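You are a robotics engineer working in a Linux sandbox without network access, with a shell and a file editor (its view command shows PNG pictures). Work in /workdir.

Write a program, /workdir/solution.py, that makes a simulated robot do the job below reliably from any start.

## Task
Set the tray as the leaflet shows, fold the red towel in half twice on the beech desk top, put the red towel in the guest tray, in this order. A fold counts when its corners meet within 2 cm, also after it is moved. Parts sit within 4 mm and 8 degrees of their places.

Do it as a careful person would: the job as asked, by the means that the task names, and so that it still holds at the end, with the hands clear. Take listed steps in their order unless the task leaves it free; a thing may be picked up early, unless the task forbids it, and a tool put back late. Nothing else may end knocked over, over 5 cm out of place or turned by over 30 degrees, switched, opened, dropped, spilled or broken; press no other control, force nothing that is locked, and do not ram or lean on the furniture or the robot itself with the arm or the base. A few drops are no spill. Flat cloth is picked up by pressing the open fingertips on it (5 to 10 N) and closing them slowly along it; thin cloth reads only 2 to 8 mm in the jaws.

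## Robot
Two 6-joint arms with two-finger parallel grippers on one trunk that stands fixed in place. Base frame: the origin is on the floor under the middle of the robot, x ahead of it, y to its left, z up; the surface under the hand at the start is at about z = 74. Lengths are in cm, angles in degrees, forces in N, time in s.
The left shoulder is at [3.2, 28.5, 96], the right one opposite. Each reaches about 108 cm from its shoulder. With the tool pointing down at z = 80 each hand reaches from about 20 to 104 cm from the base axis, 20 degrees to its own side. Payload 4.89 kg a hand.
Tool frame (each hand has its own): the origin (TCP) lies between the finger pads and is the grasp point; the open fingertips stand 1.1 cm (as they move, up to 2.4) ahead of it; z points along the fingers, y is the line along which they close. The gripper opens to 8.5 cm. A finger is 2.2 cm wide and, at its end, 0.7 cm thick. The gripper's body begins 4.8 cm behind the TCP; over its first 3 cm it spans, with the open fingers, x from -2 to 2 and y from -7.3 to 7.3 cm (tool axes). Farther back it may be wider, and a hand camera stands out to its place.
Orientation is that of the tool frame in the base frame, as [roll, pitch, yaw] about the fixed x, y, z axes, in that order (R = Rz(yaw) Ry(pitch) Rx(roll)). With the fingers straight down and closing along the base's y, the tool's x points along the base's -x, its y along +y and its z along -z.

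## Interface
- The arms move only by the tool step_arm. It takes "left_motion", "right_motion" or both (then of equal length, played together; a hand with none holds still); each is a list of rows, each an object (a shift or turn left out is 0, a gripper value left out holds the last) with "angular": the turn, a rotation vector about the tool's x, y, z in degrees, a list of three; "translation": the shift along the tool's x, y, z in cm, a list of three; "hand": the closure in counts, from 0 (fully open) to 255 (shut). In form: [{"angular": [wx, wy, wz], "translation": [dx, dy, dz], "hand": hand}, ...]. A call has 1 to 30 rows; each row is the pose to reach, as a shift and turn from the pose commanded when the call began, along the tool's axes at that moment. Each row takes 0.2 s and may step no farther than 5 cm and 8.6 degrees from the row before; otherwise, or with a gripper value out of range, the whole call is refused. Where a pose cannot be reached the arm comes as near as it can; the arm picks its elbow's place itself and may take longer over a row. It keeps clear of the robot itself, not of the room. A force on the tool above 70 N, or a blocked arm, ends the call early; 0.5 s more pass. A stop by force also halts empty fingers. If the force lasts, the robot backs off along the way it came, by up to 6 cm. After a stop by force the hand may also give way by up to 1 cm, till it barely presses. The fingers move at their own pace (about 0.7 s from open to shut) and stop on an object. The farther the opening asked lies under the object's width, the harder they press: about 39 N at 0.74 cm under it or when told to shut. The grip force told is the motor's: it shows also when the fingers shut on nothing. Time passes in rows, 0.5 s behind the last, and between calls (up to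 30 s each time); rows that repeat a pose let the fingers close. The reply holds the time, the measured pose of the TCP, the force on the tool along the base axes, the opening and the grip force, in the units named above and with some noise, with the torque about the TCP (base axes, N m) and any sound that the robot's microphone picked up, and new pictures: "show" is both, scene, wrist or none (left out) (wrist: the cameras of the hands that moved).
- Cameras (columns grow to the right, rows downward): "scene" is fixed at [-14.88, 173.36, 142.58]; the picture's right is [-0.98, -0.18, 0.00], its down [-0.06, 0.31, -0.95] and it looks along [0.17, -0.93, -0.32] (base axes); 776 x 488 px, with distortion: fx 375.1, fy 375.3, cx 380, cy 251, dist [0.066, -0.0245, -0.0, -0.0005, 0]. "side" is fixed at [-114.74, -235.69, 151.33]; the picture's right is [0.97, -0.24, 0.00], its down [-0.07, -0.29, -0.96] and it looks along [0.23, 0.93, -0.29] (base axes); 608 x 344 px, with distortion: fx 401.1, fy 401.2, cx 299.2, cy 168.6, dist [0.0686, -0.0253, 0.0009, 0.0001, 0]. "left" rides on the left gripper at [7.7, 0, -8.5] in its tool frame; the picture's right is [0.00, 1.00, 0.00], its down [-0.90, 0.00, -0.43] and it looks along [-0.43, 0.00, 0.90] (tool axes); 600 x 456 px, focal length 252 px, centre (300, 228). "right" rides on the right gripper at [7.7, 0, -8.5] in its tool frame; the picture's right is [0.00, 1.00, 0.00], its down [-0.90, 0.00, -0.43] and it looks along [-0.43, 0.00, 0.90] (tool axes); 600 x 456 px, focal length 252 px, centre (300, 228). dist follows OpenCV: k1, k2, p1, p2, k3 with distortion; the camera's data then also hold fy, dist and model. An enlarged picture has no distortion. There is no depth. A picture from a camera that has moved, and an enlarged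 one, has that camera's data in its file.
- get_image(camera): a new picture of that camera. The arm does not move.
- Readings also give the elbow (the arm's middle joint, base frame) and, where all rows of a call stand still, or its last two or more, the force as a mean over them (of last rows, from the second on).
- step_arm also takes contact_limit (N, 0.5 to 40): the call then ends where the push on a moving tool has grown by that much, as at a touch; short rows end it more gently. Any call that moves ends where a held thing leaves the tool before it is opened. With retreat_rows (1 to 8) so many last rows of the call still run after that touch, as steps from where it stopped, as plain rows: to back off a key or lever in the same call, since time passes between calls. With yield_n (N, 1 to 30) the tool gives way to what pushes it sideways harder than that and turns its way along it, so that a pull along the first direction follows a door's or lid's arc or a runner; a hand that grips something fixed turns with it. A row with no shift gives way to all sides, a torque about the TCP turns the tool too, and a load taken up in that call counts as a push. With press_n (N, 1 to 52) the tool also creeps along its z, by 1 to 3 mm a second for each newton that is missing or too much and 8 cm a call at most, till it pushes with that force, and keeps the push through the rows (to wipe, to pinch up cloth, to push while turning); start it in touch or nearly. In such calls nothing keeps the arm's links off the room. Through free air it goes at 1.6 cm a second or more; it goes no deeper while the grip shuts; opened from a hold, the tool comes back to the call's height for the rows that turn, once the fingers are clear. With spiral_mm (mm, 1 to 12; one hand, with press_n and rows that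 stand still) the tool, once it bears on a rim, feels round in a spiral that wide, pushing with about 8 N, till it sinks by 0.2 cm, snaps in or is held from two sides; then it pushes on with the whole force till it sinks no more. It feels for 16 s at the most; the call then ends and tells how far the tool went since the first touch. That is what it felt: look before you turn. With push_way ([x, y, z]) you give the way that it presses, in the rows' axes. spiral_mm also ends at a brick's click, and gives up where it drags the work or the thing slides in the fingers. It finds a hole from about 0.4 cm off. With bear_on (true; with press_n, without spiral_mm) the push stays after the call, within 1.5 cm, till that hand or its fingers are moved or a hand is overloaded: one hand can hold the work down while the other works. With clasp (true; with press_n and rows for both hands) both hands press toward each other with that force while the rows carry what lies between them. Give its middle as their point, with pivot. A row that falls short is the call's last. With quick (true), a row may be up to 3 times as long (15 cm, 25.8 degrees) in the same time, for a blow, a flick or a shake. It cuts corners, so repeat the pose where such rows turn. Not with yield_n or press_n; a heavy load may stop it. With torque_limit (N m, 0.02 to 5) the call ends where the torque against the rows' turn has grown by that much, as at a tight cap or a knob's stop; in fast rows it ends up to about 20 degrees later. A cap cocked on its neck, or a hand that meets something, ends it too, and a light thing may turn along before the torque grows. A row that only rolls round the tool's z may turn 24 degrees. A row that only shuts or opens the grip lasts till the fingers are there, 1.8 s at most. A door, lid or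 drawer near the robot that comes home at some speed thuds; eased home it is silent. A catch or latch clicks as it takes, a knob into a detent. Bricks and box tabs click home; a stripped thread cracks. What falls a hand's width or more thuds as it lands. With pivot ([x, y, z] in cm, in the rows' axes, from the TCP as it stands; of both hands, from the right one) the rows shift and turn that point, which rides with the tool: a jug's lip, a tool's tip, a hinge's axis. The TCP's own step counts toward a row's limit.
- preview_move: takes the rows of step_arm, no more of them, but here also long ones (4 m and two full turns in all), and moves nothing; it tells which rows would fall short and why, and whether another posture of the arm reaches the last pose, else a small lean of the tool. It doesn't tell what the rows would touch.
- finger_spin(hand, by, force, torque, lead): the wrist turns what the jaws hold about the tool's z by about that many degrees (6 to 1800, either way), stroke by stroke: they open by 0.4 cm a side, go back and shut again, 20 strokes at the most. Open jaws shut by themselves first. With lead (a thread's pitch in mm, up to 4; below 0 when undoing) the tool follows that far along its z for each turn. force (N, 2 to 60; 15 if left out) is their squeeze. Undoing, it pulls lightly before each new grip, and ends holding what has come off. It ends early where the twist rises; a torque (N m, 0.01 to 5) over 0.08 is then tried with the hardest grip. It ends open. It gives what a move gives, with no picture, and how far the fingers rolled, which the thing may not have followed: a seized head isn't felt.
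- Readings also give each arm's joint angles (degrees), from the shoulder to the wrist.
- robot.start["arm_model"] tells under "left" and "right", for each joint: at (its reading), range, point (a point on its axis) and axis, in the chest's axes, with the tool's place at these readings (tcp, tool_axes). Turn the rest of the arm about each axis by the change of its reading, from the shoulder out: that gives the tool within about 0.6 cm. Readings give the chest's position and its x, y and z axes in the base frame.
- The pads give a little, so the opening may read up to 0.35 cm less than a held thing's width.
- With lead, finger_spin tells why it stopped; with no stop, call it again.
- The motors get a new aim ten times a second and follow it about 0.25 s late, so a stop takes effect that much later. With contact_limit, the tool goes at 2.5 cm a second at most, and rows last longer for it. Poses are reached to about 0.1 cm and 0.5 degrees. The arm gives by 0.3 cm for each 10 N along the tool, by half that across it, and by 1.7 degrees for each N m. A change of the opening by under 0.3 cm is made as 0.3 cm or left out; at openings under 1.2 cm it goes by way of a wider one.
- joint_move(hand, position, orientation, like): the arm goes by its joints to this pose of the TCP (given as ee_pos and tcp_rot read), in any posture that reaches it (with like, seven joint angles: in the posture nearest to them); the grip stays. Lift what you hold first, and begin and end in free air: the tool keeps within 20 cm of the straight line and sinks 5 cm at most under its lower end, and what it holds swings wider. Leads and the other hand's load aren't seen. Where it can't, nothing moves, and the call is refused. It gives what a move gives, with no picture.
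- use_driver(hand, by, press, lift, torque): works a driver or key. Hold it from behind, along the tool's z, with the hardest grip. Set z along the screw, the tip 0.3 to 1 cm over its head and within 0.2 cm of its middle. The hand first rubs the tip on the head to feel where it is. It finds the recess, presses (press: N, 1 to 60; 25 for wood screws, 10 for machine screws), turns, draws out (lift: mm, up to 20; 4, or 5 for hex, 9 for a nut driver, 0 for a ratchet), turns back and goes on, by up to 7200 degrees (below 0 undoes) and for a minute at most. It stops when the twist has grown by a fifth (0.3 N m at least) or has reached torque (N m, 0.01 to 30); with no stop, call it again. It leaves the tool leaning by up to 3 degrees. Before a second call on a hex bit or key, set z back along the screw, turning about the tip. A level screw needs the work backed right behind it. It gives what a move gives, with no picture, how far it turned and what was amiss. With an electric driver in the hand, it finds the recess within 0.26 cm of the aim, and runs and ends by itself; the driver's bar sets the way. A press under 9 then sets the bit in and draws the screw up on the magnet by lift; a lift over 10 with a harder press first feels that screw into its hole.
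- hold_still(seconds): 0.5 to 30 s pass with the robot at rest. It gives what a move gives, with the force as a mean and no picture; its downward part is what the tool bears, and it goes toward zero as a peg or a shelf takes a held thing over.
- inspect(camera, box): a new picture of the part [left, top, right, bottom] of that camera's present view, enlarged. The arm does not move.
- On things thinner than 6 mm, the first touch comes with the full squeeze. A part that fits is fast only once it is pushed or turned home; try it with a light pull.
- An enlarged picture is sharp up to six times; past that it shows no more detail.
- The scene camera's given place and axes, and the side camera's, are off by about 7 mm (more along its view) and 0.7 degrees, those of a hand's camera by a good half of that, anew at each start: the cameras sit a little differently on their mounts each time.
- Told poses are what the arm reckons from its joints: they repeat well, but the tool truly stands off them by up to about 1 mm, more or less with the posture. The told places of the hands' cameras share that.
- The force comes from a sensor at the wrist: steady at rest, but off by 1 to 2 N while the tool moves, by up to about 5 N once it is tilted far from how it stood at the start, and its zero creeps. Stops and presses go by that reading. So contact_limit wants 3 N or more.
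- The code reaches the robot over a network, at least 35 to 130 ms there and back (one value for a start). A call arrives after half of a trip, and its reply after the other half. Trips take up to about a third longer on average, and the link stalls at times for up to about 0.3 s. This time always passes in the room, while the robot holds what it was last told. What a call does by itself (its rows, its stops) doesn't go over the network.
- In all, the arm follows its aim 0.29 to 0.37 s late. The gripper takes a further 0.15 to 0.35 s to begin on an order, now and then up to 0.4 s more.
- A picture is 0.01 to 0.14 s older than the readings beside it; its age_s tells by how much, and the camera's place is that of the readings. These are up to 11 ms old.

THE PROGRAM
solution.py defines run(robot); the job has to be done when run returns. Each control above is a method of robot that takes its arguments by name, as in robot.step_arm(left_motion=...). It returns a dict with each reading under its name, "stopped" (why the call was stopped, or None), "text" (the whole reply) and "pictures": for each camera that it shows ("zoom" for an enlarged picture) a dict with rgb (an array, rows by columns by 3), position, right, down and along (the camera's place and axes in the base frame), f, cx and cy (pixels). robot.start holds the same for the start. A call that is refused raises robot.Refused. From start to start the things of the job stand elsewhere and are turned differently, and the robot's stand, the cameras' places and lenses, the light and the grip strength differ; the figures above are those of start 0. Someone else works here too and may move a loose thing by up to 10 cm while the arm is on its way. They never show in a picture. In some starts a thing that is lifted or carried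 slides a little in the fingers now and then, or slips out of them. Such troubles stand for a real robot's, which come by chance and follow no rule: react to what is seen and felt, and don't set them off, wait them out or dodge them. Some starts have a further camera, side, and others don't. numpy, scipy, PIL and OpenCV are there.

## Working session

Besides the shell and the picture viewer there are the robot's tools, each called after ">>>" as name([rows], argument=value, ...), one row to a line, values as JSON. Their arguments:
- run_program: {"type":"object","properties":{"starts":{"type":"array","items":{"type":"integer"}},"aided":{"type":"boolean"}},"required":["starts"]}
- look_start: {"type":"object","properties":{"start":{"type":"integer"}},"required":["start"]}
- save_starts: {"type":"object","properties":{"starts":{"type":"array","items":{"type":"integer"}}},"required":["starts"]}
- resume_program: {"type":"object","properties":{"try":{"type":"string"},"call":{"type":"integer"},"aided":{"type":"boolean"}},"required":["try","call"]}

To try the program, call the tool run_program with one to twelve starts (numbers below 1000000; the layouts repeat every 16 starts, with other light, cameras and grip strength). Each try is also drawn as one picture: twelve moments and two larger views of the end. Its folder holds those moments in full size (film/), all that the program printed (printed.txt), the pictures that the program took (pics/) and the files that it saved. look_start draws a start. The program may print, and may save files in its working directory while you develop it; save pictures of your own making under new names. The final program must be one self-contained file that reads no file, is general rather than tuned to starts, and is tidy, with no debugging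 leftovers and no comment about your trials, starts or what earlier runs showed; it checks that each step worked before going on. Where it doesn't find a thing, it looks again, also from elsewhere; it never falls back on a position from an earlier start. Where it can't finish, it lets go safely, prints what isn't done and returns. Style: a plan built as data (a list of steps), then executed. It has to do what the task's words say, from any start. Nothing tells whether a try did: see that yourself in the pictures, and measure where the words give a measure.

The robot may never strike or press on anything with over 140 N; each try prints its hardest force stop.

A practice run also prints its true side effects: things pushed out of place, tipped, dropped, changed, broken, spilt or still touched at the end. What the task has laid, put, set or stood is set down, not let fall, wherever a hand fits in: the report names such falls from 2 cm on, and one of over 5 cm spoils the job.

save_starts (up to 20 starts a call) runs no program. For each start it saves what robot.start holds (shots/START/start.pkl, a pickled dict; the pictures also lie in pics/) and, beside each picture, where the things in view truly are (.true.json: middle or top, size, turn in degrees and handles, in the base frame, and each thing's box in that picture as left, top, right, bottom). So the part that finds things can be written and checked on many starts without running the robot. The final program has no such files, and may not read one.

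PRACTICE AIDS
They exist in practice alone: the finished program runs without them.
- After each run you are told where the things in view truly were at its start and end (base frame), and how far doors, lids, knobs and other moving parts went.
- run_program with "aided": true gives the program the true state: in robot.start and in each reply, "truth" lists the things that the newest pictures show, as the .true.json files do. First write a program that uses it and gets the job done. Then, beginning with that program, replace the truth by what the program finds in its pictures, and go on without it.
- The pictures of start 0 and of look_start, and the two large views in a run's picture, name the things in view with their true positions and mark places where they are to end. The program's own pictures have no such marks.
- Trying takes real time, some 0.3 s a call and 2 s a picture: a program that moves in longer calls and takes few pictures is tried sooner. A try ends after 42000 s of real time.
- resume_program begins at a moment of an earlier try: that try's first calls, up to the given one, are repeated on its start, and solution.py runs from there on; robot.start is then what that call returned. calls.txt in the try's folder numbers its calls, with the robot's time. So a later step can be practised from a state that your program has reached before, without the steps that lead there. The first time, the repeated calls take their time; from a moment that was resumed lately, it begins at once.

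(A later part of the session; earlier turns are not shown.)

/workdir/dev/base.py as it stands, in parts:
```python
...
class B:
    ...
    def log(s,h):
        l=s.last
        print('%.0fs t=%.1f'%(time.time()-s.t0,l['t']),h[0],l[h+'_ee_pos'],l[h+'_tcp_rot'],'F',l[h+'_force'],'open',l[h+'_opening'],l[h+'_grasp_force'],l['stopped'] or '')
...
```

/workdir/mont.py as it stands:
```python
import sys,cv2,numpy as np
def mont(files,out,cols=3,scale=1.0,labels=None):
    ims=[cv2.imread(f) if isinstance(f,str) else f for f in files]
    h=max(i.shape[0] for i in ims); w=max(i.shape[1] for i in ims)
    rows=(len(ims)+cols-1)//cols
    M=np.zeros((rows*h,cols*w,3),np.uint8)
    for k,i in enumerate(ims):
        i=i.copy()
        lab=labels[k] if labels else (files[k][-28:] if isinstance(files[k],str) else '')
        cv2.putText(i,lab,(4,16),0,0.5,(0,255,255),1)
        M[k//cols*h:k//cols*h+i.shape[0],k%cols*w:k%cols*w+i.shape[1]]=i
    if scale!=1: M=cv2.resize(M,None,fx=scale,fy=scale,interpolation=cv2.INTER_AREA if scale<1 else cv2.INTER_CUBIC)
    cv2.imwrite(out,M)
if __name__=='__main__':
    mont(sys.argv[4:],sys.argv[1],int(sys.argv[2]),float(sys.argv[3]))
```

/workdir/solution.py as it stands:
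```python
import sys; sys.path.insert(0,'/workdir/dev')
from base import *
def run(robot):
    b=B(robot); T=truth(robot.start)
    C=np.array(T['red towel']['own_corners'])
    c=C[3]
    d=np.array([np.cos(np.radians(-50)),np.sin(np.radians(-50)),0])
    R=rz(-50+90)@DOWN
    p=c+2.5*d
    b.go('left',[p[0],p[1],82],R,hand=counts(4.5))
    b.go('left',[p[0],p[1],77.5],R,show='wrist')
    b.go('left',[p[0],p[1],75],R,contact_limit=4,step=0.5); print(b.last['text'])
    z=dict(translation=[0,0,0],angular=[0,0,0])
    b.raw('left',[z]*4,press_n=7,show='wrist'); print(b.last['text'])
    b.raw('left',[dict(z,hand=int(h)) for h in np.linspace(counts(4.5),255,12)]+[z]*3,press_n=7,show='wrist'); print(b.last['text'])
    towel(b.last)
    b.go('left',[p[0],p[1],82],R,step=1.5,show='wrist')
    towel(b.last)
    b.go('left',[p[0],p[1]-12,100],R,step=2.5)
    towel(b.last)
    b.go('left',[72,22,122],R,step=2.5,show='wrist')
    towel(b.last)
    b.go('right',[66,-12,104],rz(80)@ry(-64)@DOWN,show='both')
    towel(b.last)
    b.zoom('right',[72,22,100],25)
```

```bash
cd /workdir && R=runs/004_start0; grep -E '^[0-9]+s|towel' $R/printed.txt | head -8; grep -vE '^(left|right|chest|t:)' $R/printed.txt | head -30; P=$R/pics; ls $P/*.png; python3 mont.py view/a.png 3 1 $(ls $P/*.png | grep -v -E '000_|scene|side')
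```

```text
6s t=2.8 l [72.67, 40.46, 82.02] [-179.8, 0.0, -140.1] F [0.1, -0.5, 0.3] open 4.52 0.0 
10s t=3.9 l [72.55, 40.52, 77.46] [179.7, 0.3, -140.2] F [0.1, -0.2, 0.0] open 4.52 0.1 
18s t=5.5 l [72.62, 40.52, 76.37] [179.9, -0.2, -139.8] F [-0.2, -0.3, 1.4] open 4.52 0.7 stopped in row 5 (left hand): the force on the tool changed by as much as was asked; the commanded pose now lies on the row's line, as far along as the tool got
31s t=7.1 l [72.64, 40.51, 76.34] [180.0, -0.2, -139.8] F [-1.3, -0.2, 6.7] open 4.56 1.1 
103s t=15.8 l [72.63, 40.49, 76.6] [180.0, 0.0, -139.9] F [-0.7, -0.3, 7.2] open 0.28 7.5 
   towel [[66.2, 24.0, 74.1], [69.5, 15.1, 74.1], [86.0, 35.8, 74.1], [72.4, 40.7, 74.0]] 0.44 81.6 [[70.5, 12.8, 74.3], [89.2, 33.9, 75.7], [75.0, 42.3, 74.9], [62.6, 21.3, 74.1]]
114s t=17.4 l [72.58, 40.53, 81.64] [180.0, 0.0, -139.9] F [0.3, -0.2, -0.2] open 0.28 6.9 
   towel [[65.8, 24.1, 74.1], [69.5, 15.1, 74.1], [86.6, 36.4, 74.1], [71.9, 41.4, 78.7]] 0.44 81.4 [[70.6, 12.9, 74.4], [89.5, 34.5, 74.1], [75.0, 42.3, 79.9], [62.5, 21.3, 74.1]]
6s t=2.8 l [72.67, 40.46, 82.02] [-179.8, 0.0, -140.1] F [0.1, -0.5, 0.3] open 4.52 0.0 
10s t=3.9 l [72.55, 40.52, 77.46] [179.7, 0.3, -140.2] F [0.1, -0.2, 0.0] open 4.52 0.1 
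18s t=5.5 l [72.62, 40.52, 76.37] [179.9, -0.2, -139.8] F [-0.2, -0.3, 1.4] open 4.52 0.7 stopped in row 5 (left hand): the force on the tool changed by as much as was asked; the commanded pose now lies on the row's line, as far along as the tool got
stopped in row 5 (left hand): the force on the tool changed by as much as was asked; the commanded pose now lies on the row's line, as far along as the tool got
31s t=7.1 l [72.64, 40.51, 76.34] [180.0, -0.2, -139.8] F [-1.3, -0.2, 6.7] open 4.56 1.1 
103s t=15.8 l [72.63, 40.49, 76.6] [180.0, 0.0, -139.9] F [-0.7, -0.3, 7.2] open 0.28 7.5 
   towel [[66.2, 24.0, 74.1], [69.5, 15.1, 74.1], [86.0, 35.8, 74.1], [72.4, 40.7, 74.0]] 0.44 81.6 [[70.5, 12.8, 74.3], [89.2, 33.9, 75.7], [75.0, 42.3, 74.9], [62.6, 21.3, 74.1]]
114s t=17.4 l [72.58, 40.53, 81.64] [180.0, 0.0, -139.9] F [0.3, -0.2, -0.2] open 0.28 6.9 
   towel [[65.8, 24.1, 74.1], [69.5, 15.1, 74.1], [86.6, 36.4, 74.1], [71.9, 41.4, 78.7]] 0.44 81.4 [[70.6, 12.9, 74.4], [89.5, 34.5, 74.1], [75.0, 42.3, 79.9], [62.5, 21.3, 74.1]]
130s t=20.0 l [72.63, 28.52, 100.1] [-180.0, 0.0, -139.8] F [0.2, 0.1, -0.5] open 0.28 6.9 
   towel [[65.2, 23.8, 75.1], [69.5, 15.2, 74.1], [70.6, 32.5, 77.0], [72.0, 29.4, 97.1]] 0.2 99.2 [[70.6, 13.1, 74.4], [79.4, 29.5, 78.1], [72.3, 33.6, 83.6], [60.5, 19.6, 78.5]]
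161s t=22.7 l [72.03, 22.04, 121.9] [179.8, -0.3, -140.3] F [-0.2, -0.1, -0.6] open 0.28 6.6 
   towel [[70.9, 22.9, 86.9], [73.9, 15.4, 78.5], [79.0, 20.3, 98.4], [71.3, 22.9, 118.9]] 0.14 121.0 [[67.0, 10.8, 84.0], [79.0, 20.3, 98.4], [70.5, 28.7, 95.2], [65.7, 11.7, 84.6]]
201s t=26.1 r [65.95, -11.96, 104.02] [-179.5, 64.1, -99.5] F [-0.3, -1.5, -2.8] open 8.53 0.0 
   towel [[70.8, 23.4, 87.1], [72.9, 16.0, 78.5], [80.3, 23.1, 98.5], [71.3, 23.0, 119.0]] 0.14 121.0 [[65.5, 12.0, 83.9], [80.3, 23.1, 98.5], [71.2, 29.2, 96.0], [64.4, 13.0, 84.6]]
runs/004_start0/pics/000_left.png
runs/004_start0/pics/000_right.png
runs/004_start0/pics/000_scene.png
runs/004_start0/pics/000_side.png
runs/004_start0/pics/002_left.png
runs/004_start0/pics/005_left.png
runs/004_start0/pics/006_left.png
runs/004_start0/pics/008_left.png
runs/004_start0/pics/010_left.png
runs/004_start0/pics/012_right.png
runs/004_start0/pics/012_scene.png
runs/004_start0/pics/013_zoom.png
```

View /workdir/view/a.png

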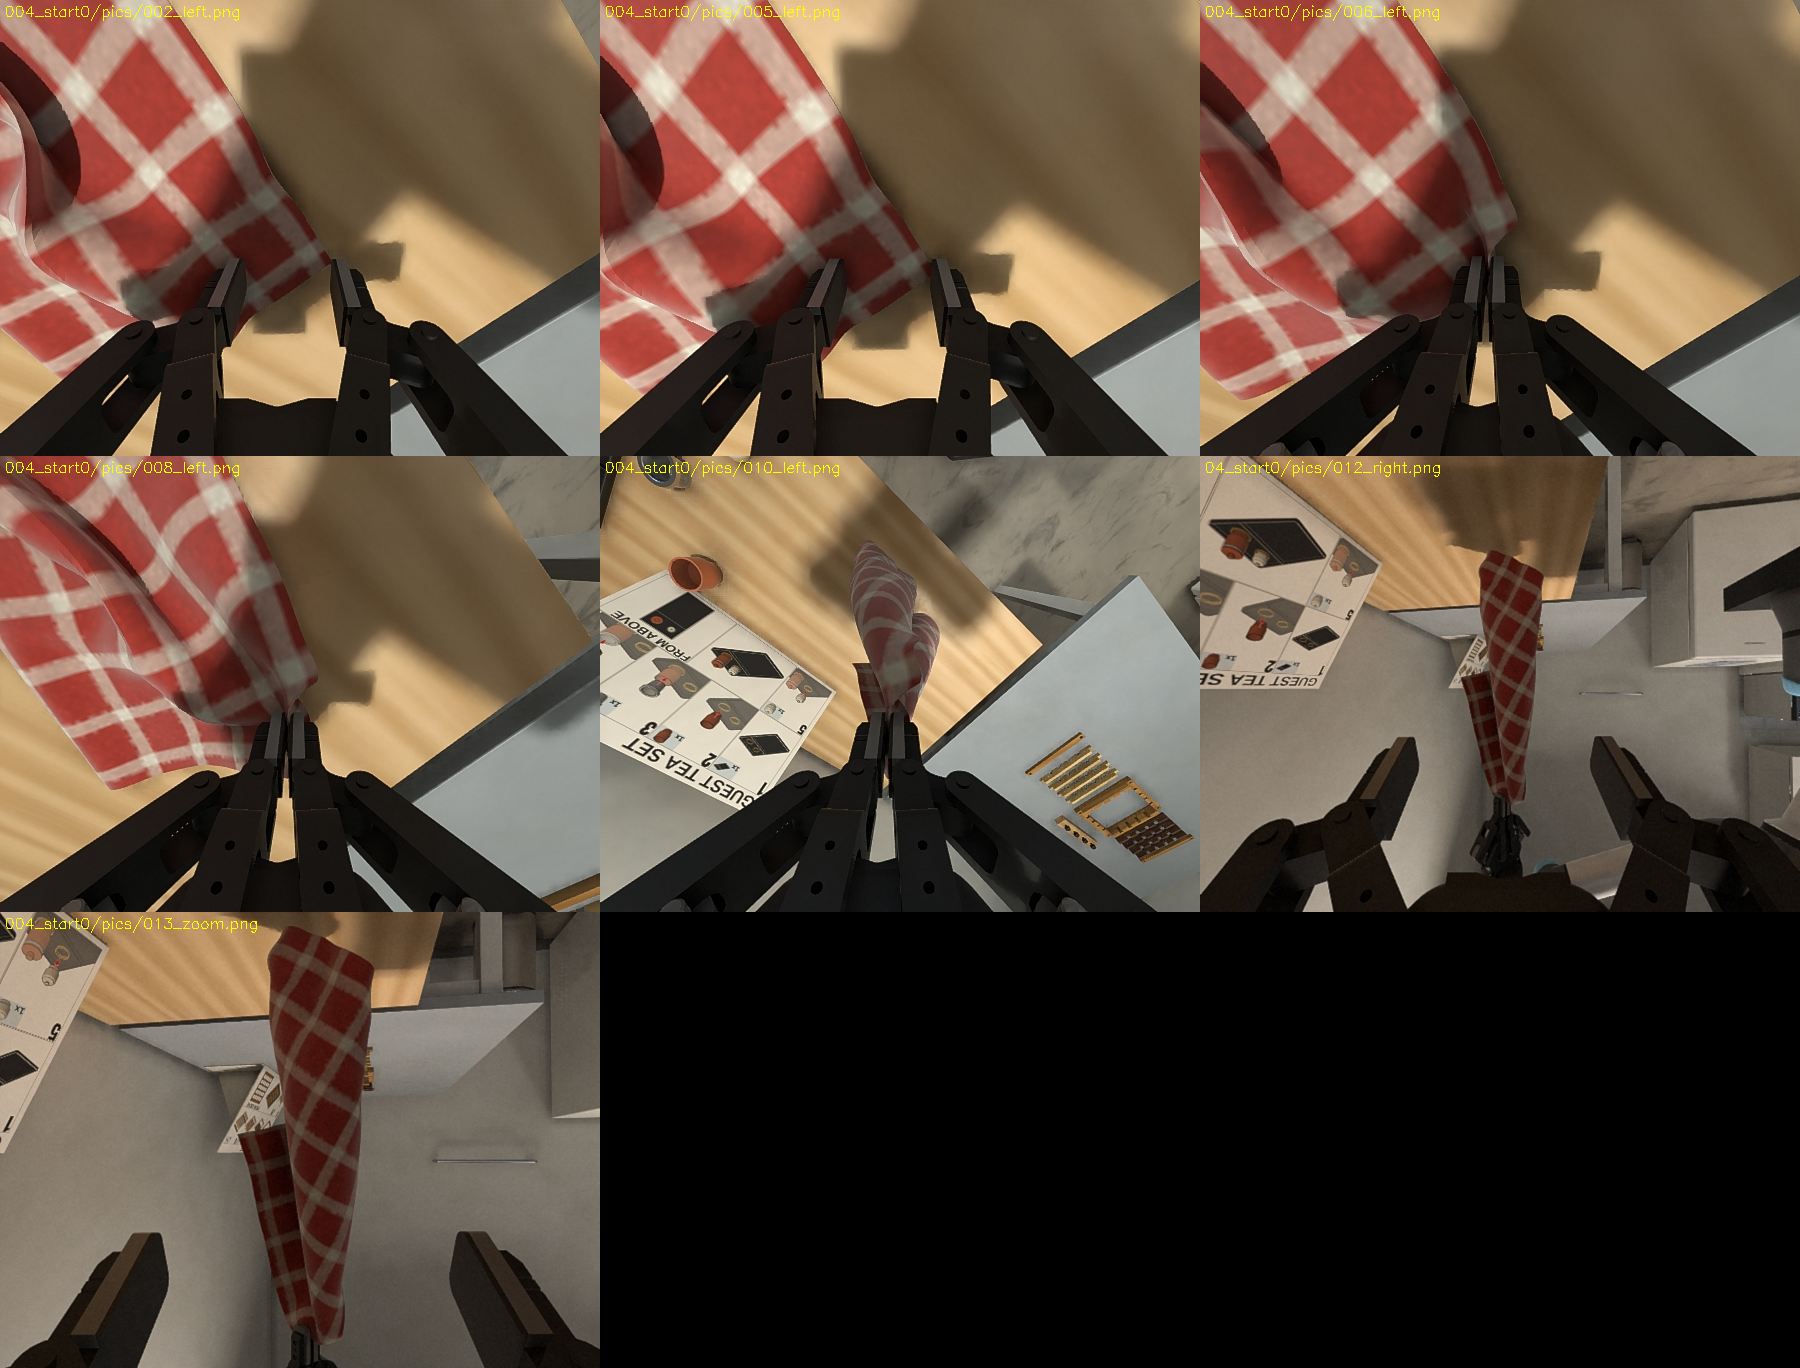

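View /workdir/runs/004_start0/film.png

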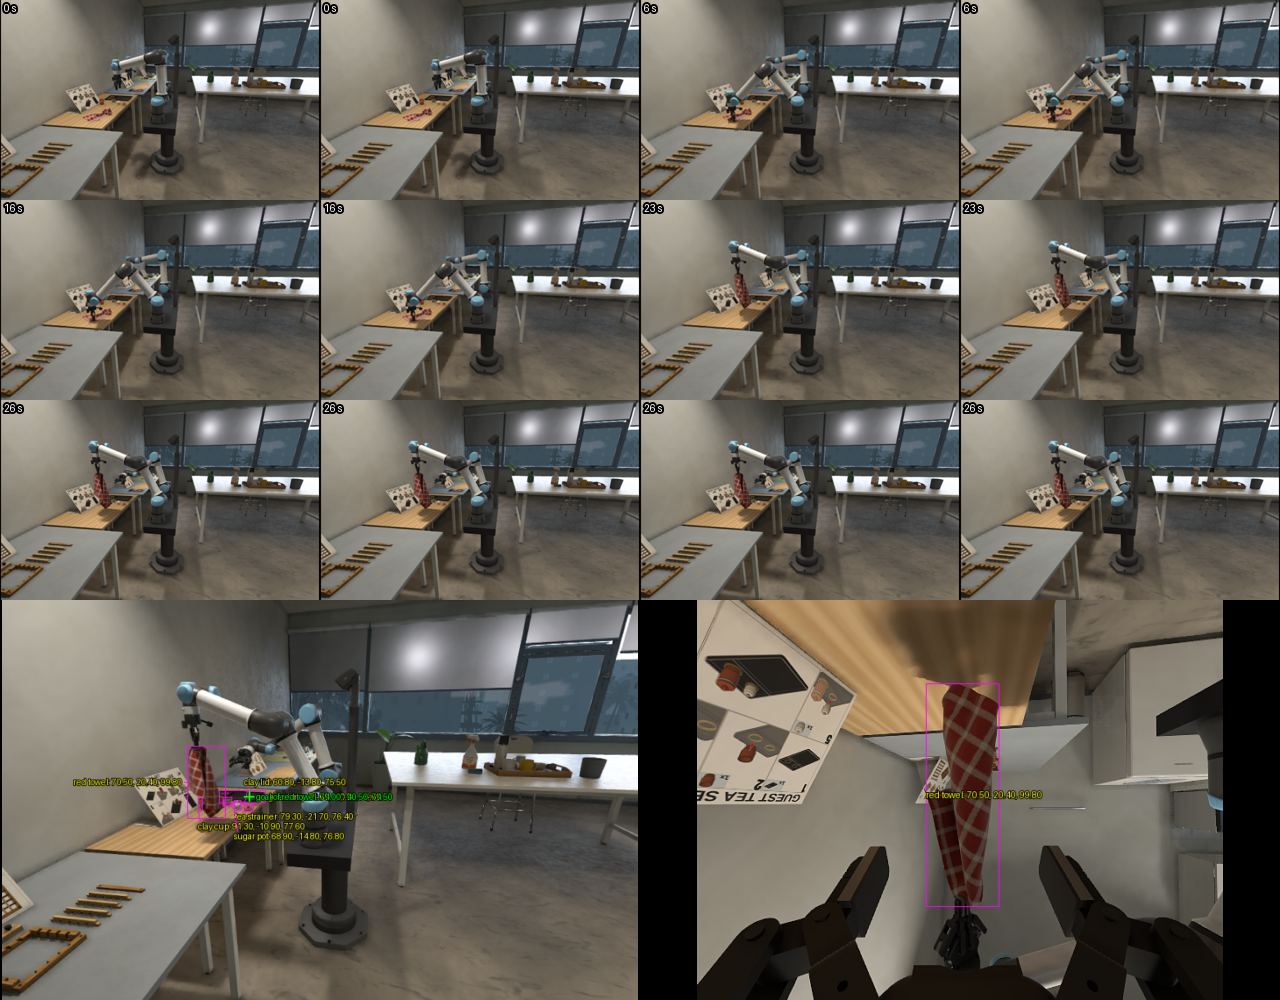

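```bash
cd /workdir
cat > dev/pics.py <<'E'
import json,cv2,numpy as np
def load(f):
    f=f.replace('.png','')
    p={k:(np.array(v) if isinstance(v,list) else v) for k,v in json.load(open(f+'.json')).items()}
    p['rgb']=cv2.imread(f+'.png')[:,:,::-1].copy(); return p
def project(pic,P):
    d=np.asarray(P,float)-pic['position']; z=d@pic['along']
    return np.stack([pic['cx']-.5+pic['f']*(d@pic['right'])/z,pic['cy']-.5+pic['f']*(d@pic['down'])/z],-1)
def back(pic,uv,z):
    uv=np.asarray(uv,float)
    d=pic['along']+((uv[...,:1]+.5-pic['cx'])*pic['right']+(uv[...,1:]+.5-pic['cy'])*pic['down'])/pic['f']
    return pic['position']+d*((z-pic['position'][2])/d[...,2:])
E
cat > dev/prof.py <<'E'
import sys; sys.path[:0]=['/workdir/dev','/workdir']
from pics import *
from mont import mont
P='runs/003_start0/pics/'
a=np.linspace(0,2*np.pi,100)
def ov(f,c,prof,anchor,uv):
    p=load(P+f); 
    p['position']=p['position']+0
    # shift the camera sideways so that the anchor height's centre falls on uv
    X=np.array([c[0],c[1],74+anchor]); u=project(p,X); z=(X-p['position'])@p['along']
    p['position']=p['position']-((uv[0]-u[0])*p['right']+(uv[1]-u[1])*p['down'])*z/p['f']
    print(f,np.round((np.array(uv)-u)*z/p['f'],2),'px/cm',p['f']/z)
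    im=cv2.resize(p['rgb'][:,:,::-1],None,fx=1.5,fy=1.5)
    for r,h in prof:
        q=project(p,np.c_[c[0]+r*np.cos(a),c[1]+r*np.sin(a),74+h+0*a])
        for x in (q+.5)*1.5: cv2.circle(im,tuple(x.astype(int)),1,(0,255,0),-1)
    return im
ims=[ov('009_zoom',[91.3,-10.9],[(2.1,0),(2.1,.9),(2.9,3.2),(2.9,7.2),(2.6,7.2)],7.2,(335,428)),
ov('010_zoom',[79.3,-21.7],[(1.9,0),(2.4,4),(2.9,4),(2.9,4.9),(2.2,4.9)],4.9,(307,359)),
ov('013_zoom',[60.8,-13.8],[(2.0,0),(2.9,.9),(2.9,1.4),(.95,1.4),(.95,3)],3,(318,334)),
ov('011_zoom',[68.9,-14.8],[(1.65,0),(1.65,.9),(2.2,1.8),(2.2,3.9),(1.85,4.4),(.65,5.1),(.4,5.6)],5.6,(320,370))]
mont(ims,'view/a.png',2,1,['']*4)
p=load(P+'019_zoom')
for uv in [(100,246),(263,250),(120,246),(243,250),(380,250),(519,245),(398,250),(499,245),(181,176),(181,321)]: print(uv,back(p,uv,75.1).round(2))
E
python3 dev/prof.py
```

```text
009_zoom [0.35 0.51] px/cm 47.776005138331186
010_zoom [0.28 0.39] px/cm 47.715770715174024
013_zoom [0.2  0.37] px/cm 57.78321999309751
011_zoom [0.18 0.44] px/cm 49.106018923548206
(100, 246) [ 92.59 -47.68  75.1 ]
(263, 250) [ 92.75 -41.92  75.1 ]
(120, 246) [ 92.59 -46.98  75.1 ]
(243, 250) [ 92.75 -42.63  75.1 ]
(380, 250) [ 92.75 -37.78  75.1 ]
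(519, 245) [ 92.55 -32.9   75.1 ]
(398, 250) [ 92.75 -37.14  75.1 ]
(499, 245) [ 92.55 -33.6   75.1 ]
(181, 176) [ 89.91 -44.63  75.1 ]
(181, 321) [ 95.74 -45.04  75.1 ]
```

View /workdir/view/a.png

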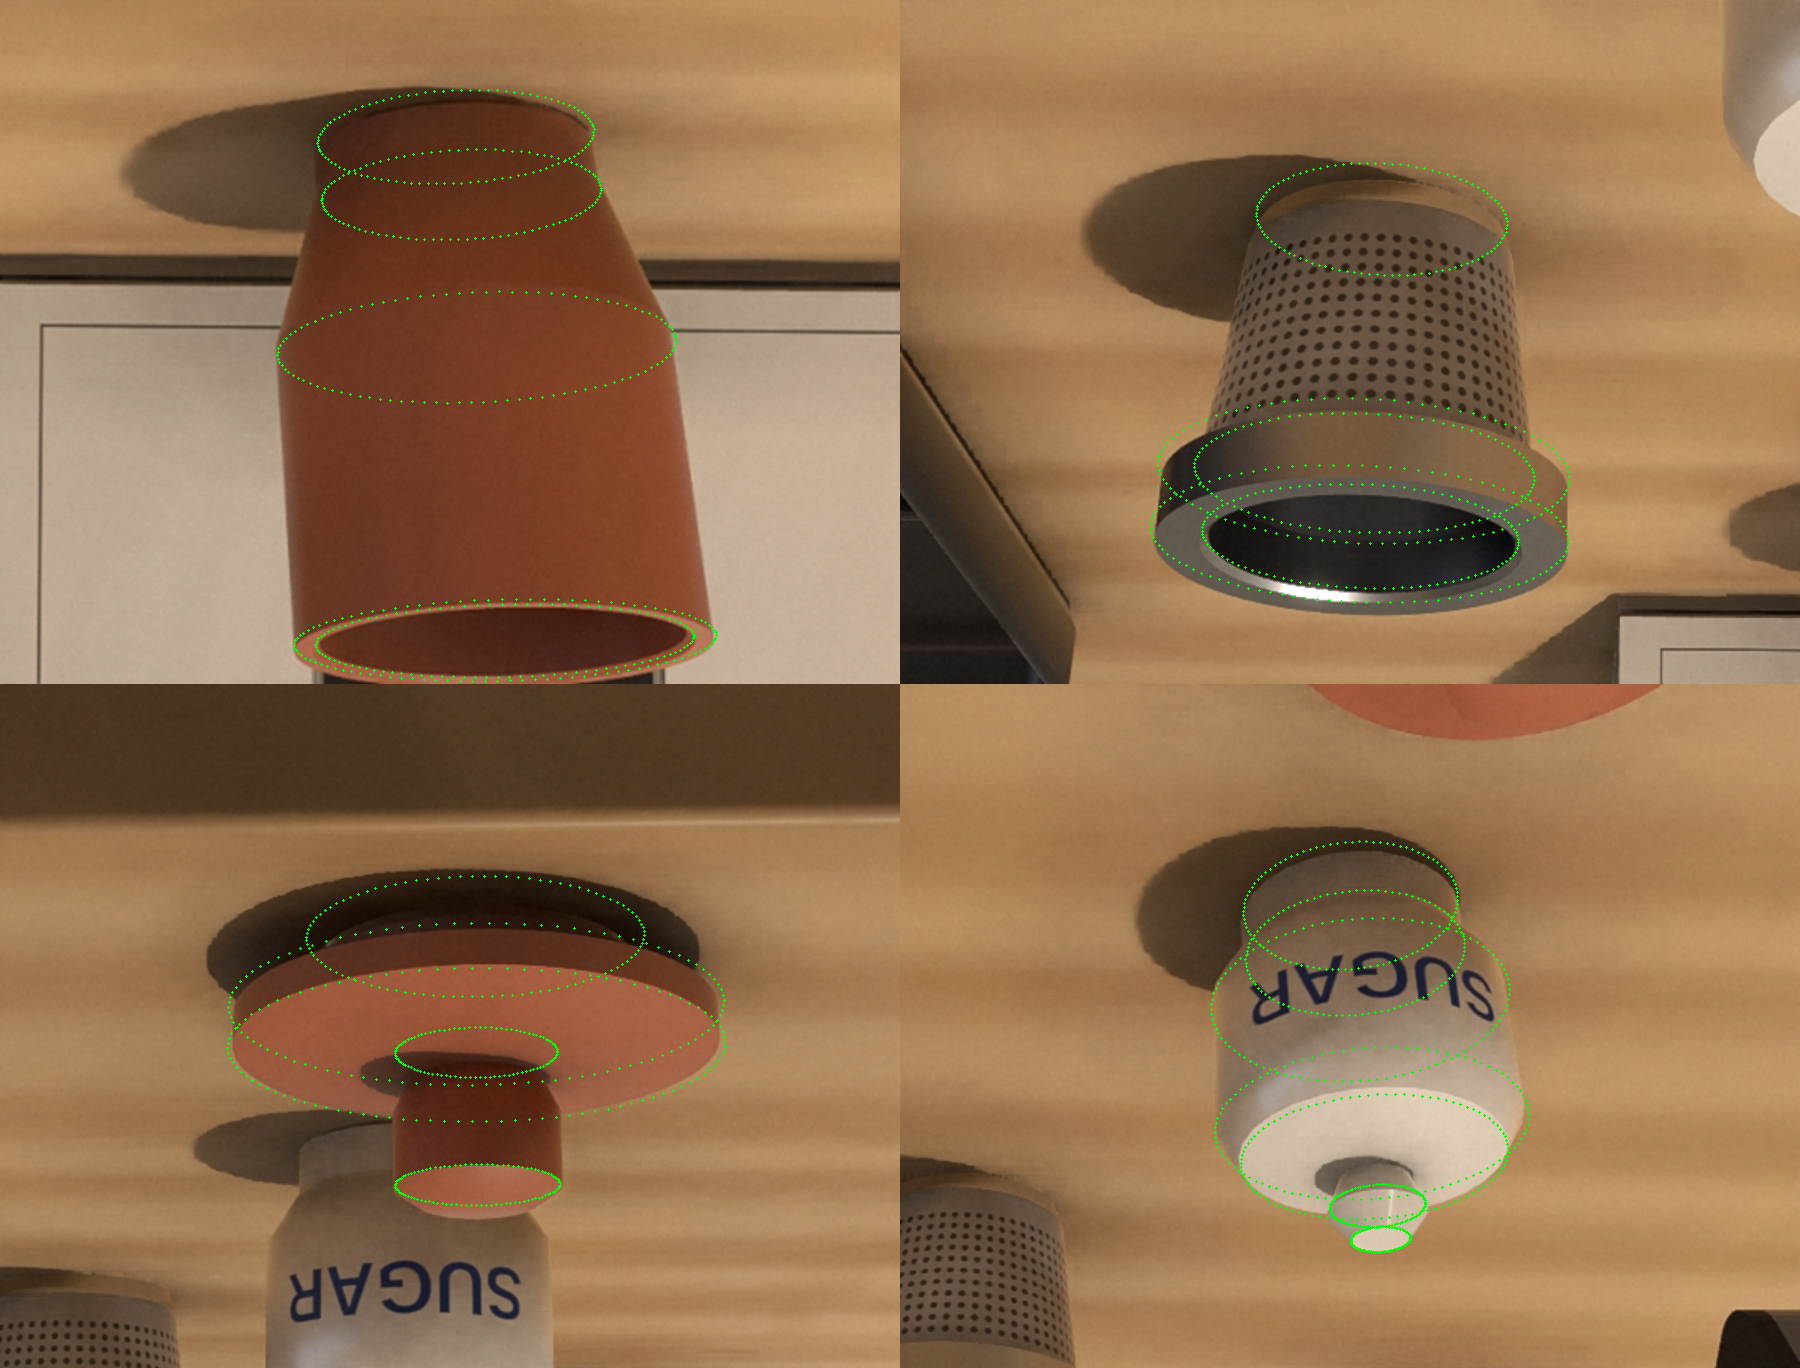

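```bash
cd /workdir && mkdir -p src && cat > src/a_head.py <<'E'
"""Set the guest tea tray, fold the red towel twice and lay it in the tray.

Lengths are in cm and angles in degrees, in the robot's base frame.  A hand's pose is the
6-vector (x, y, z, yaw, lean x, lean y): at yaw 0 the hand camera looks along +x and the jaws
close along y; the lean is the way the fingers point off the vertical, its length the angle.
"""
import itertools
from dataclasses import dataclass

import cv2
import numpy as np
from scipy import ndimage, optimize
from scipy.spatial.transform import Rotation

HANDS = ("left", "right")
SIDE = {"left": 1.0, "right": -1.0}
UP = np.array([0.0, 0.0, 1.0])
TOOL_DOWN = np.diag([-1.0, 1.0, -1.0])
DESK_GUESS = 74.0
OPEN = 8.5
YAW_LIMIT = 125.0


class Trouble(Exception):
    """A step did not work out."""
E
cat > src/b_motion.py <<'E'


# ---------------------------------------------------------------- geometry

def unit(vector):
    return np.asarray(vector, float) / max(np.linalg.norm(vector), 1e-9)


def heading(angle):
    return np.array([np.cos(np.radians(angle)), np.sin(np.radians(angle))])


def bearing(vector):
    return float(np.degrees(np.arctan2(vector[1], vector[0])))


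def wrap(angle, period=360.0):
    return (angle + period / 2) % period - period / 2


def across(vector):
    return np.array([-vector[1], vector[0]])


def gap(a, b):
    return float(np.linalg.norm(np.asarray(a)[:2] - np.asarray(b)[:2]))


def pose_at(xy, z, yaw=0.0, lean=(0.0, 0.0)):
    return np.array([xy[0], xy[1], z, yaw, lean[0], lean[1]], float)


def shifted(pose, xy=(0.0, 0.0), z=0.0):
    return pose + np.array([xy[0], xy[1], z, 0.0, 0.0, 0.0])


def swing(lean):
    return Rotation.from_rotvec([lean[1], -lean[0], 0.0], degrees=True).as_matrix()


def axes_of(pose):
    return swing(pose[4:]) @ Rotation.from_euler("z", pose[3], degrees=True).as_matrix() @ TOOL_DOWN


def tip_length(opening):
    """How far the fingertips stand ahead of the TCP at this opening."""
    return float(np.interp(opening, [0.0, 2.0, 4.5, 5.8, 7.0, 8.5], [2.45, 2.42, 2.2, 1.98, 1.68, 1.1]))


def tip_pose(xy, z, opening, yaw=0.0, lean=(0.0, 0.0)):
    """The pose that puts the point between the fingertips at this place."""
    pose = pose_at(xy, z, yaw, lean)
    pose[:3] -= tip_length(opening) * axes_of(pose)[:, 2]
    return pose


# ---------------------------------------------------------------- the arms

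class Arms:
    """Moves the hands along paths of poses and keeps the newest readings."""

    STILL = {"translation": [0.0, 0.0, 0.0], "angular": [0.0, 0.0, 0.0]}

    def __init__(self, robot):
        self.robot = robot
        self.reply = robot.start
        self.yaw = dict.fromkeys(HANDS, 0.0)
        self.links = {hand: self._links(hand) for hand in HANDS}

    def _links(self, hand):
        model = self.robot.start["arm_model"][hand]
        point, axis = np.array(model["point"]), np.array(model["axis"])
        tcp, along = np.array(model["tcp"]), np.array(model["tool_axes"])[2]
        hinge = unit(axis[1])
        wrist = (tcp - point[5]) @ along
        centre = tcp - wrist * along

        def span(a, b):
            return np.linalg.norm(np.cross(a - b, hinge))

        return {"shoulder": point[0] + self.robot.start["chest position"], "wrist": wrist,
                "aside": (centre - point[0]) @ hinge, "offset": span(centre, point[4]),
                "length": span(point[3], point[1]) + span(point[4], point[3])}

    def spare_reach(self, hand, pose):
        """How much longer the arm could stretch at this pose."""
        link, along = self.links[hand], axes_of(pose)[:, 2]
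        centre = pose[:3] - link["wrist"] * along - link["shoulder"]
        turn = bearing(centre) - np.degrees(np.arcsin(link["aside"] / np.linalg.norm(centre[:2])))
        hinge = np.append(across(heading(turn)), 0.0)
        elbow_end = centre - link["offset"] * unit(np.cross(along, hinge))
        return link["length"] - np.linalg.norm(np.cross(elbow_end, hinge))

    def frame(self, hand):
        turn = Rotation.from_euler("xyz", self.reply[hand + "_tcp_rot"], degrees=True)
        return np.array(self.reply[hand + "_ee_pos"], float), turn.as_matrix()

    def pose(self, hand):
        point, axes = self.frame(hand)
        lean = unit(axes[:2, 2]) * np.degrees(np.arccos(np.clip(-axes[2, 2], -1.0, 1.0)))
        yaw = bearing((swing(lean).T @ axes @ TOOL_DOWN)[:, 0])
        return pose_at(point, point[2], self.yaw[hand] + wrap(yaw - self.yaw[hand]), lean)

    def opening(self, hand):
        return float(self.reply[hand + "_opening"])

    def _step(self, rows, **options):
        self.reply = self.robot.step_arm(**{hand + "_motion": r for hand, r in rows.items()}, **options)
        for hand in rows:
            self.yaw[hand] = self.pose(hand)[3]
        return bool(self.reply["stopped"])

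    @staticmethod
    def _counts(opening):
        return int(np.clip(round(255 * (1 - opening / OPEN)), 0, 255))

    def move(self, paths, step=4.5, opening=None, **options):
        """Play equally long lists of poses together.  Returns True if the move was stopped."""
        paths = {hand: np.vstack([self.pose(hand), path]) for hand, path in paths.items()}
        legs = np.array([np.diff(path, axis=0) for path in paths.values()])
        shift = np.linalg.norm(legs[..., :3], axis=2) / step
        turn = np.hypot(legs[..., 3], np.linalg.norm(legs[..., 4:], axis=2)) / 7.5
        clock = np.append(0.0, np.cumsum(np.maximum(shift, turn).max(axis=0) + 1e-6))
        ticks = np.linspace(0.0, clock[-1], int(np.ceil(clock[-1])) + 1)[1:]
        if "contact_limit" not in options:
            ticks = np.append(ticks[:-1], clock[-1] - np.array([0.25 * ticks[0], 0.0]))
        for part in np.array_split(ticks, int(np.ceil(len(ticks) / 30))):
            rows = {}
            for hand, path in paths.items():
                point, axes = self.frame(hand)
                poses = np.array([np.interp(part, clock, column) for column in path.T]).T
                rows[hand] = [self._row(point, axes, pose, opening) for pose in poses]
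                self.yaw[hand] = poses[len(poses) // 2][3]
            if self._step(rows, **options):
                return True
        return False

    def _row(self, point, axes, pose, opening):
        turn = Rotation.from_matrix(axes.T @ axes_of(pose)).as_rotvec(degrees=True)
        row = {"translation": (axes.T @ (pose[:3] - point)).tolist(), "angular": turn.tolist()}
        return row if opening is None else dict(row, hand=self._counts(opening))

    def grip(self, hands, *openings, **options):
        """Take the jaws through these openings with the hands at rest."""
        rows = [dict(self.STILL, hand=self._counts(opening)) for opening in openings]
        return self._step({hand: rows for hand in hands}, **options)

    def rest(self, hands, rows=2, **options):
        return self._step({hand: [self.STILL] * rows for hand in hands}, **options)
E
cat > build.py <<'E'
"""usage: build.py [experiment file]: joins src/*.py (plus dev/debug.py and the experiment) into solution.py"""
import sys,glob
code=''.join(open(f).read() for f in sorted(glob.glob('/workdir/src/*.py')))
open('/workdir/dev/lib.py','w').write(code)
if len(sys.argv)>1:
    code+='\n\n'+open('/workdir/dev/debug.py').read()+'\n\n'+open(sys.argv[1]).read()
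compile(code,'solution.py','exec')
open('/workdir/solution.py','w').write(code)
E
cat > dev/debug.py <<'E'
import time, pickle, os
def truth(r):
    t=r.get('truth') or []
    if isinstance(t,dict): t=t.get('things',t)
    return {(x['name']+('_top' if 'top' in x else '')):x for x in t}
class Spy:
    """Logs every call to log.txt and keeps every reply that has pictures."""
    def __init__(s,robot):
        s.robot=robot; s.start=robot.start; s.Refused=robot.Refused; s.n=0; s.t0=time.time(); s.f=open('log.txt','a'); s.truth=truth(robot.start)
        Spy.me=s
    def note(s,*a):
        print(*a,file=s.f,flush=True)
    def __getattr__(s,name):
        def call(**k):
            r=getattr(s.robot,name)(**k); s.n+=1
            line='#%d %.0fs %s'%(s.n,time.time()-s.t0,name)
            if 't' in r: line+=' t=%.1f'%r['t']
            for h in HANDS:
                if h+'_motion' in k and h+'_ee_pos' in r:
                    line+=' | %s%d %s %s F%s o%.2f'%(h[0],len(k[h+'_motion']),r[h+'_ee_pos'],r[h+'_tcp_rot'],r[h+'_force'],r[h+'_opening'])
            line+=' '+' '.join('%s=%s'%(a,b) for a,b in k.items() if 'motion' not in a)
            if r.get('stopped'): line+=' STOP '+r['stopped'][:70]
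            extra=[l for l in r['text'].split('\n') if not l.startswith(('t:','left_','right_','chest','left joints','right joints','stopped')) and ' times; ' not in l and l.strip()]
            if extra: line+=' TEXT '+' / '.join(extra)[:300]
            s.note(line)
            if r.get('pictures'):
                pickle.dump(r,open('reply_%03d.pkl'%s.n,'wb'))
                T=truth(r); s.truth.update(T)
                t=T.get('red towel')
                if t and (t['own_corners']!=getattr(s,'was',None)):
                    s.was=t['own_corners']; s.note('      towel',t['own_corners'],t['lies_open'],t['top_z'])
            return r
        return call
def note(*a): Spy.me.note(*a)
E
cat > dev/e_survey.py <<'E'
def run(robot):
    robot=Spy(robot); arms=Arms(robot); T=robot.truth
    arms.move({'right':[pose_at((78,-22),112)],'left':[pose_at((80,24),112)]},show='wrist')
    robot.inspect(camera='left',box=[150,40,450,268])
    T=robot.truth
    c=np.mean([T[n]['centre'] for n in ('clay cup','tea strainer','clay lid','sugar pot')],axis=0)
    arms.move({'right':[pose_at(c,95,-80)],'left':[pose_at((70,35),105)]},show='none'); robot.get_image(camera='right')
    arms.move({'right':[pose_at(c,95,80)]},show='wrist')
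    t=np.array(T['guest tray_top']['top'])
    l=np.array([c[0]-4,c[1]+8])
    while arms.spare_reach('left',pose_at(l,104))<3: l+=[-.7,.7]
    arms.move({'right':[pose_at((t[0]+12,t[1]),90,0,(10,0))],'left':[pose_at((l[0],l[1]+12),104,-100)]},show='wrist')
    arms.move({'right':[pose_at((70,-50),100,0)],'left':[pose_at(l,95,-60)]}); robot.get_image(camera='left')
    arms.move({'left':[pose_at(l,95,60)]},show='wrist')
    note(arms.links)
E
python3 build.py dev/e_survey.py
```

```text
(no output)
```

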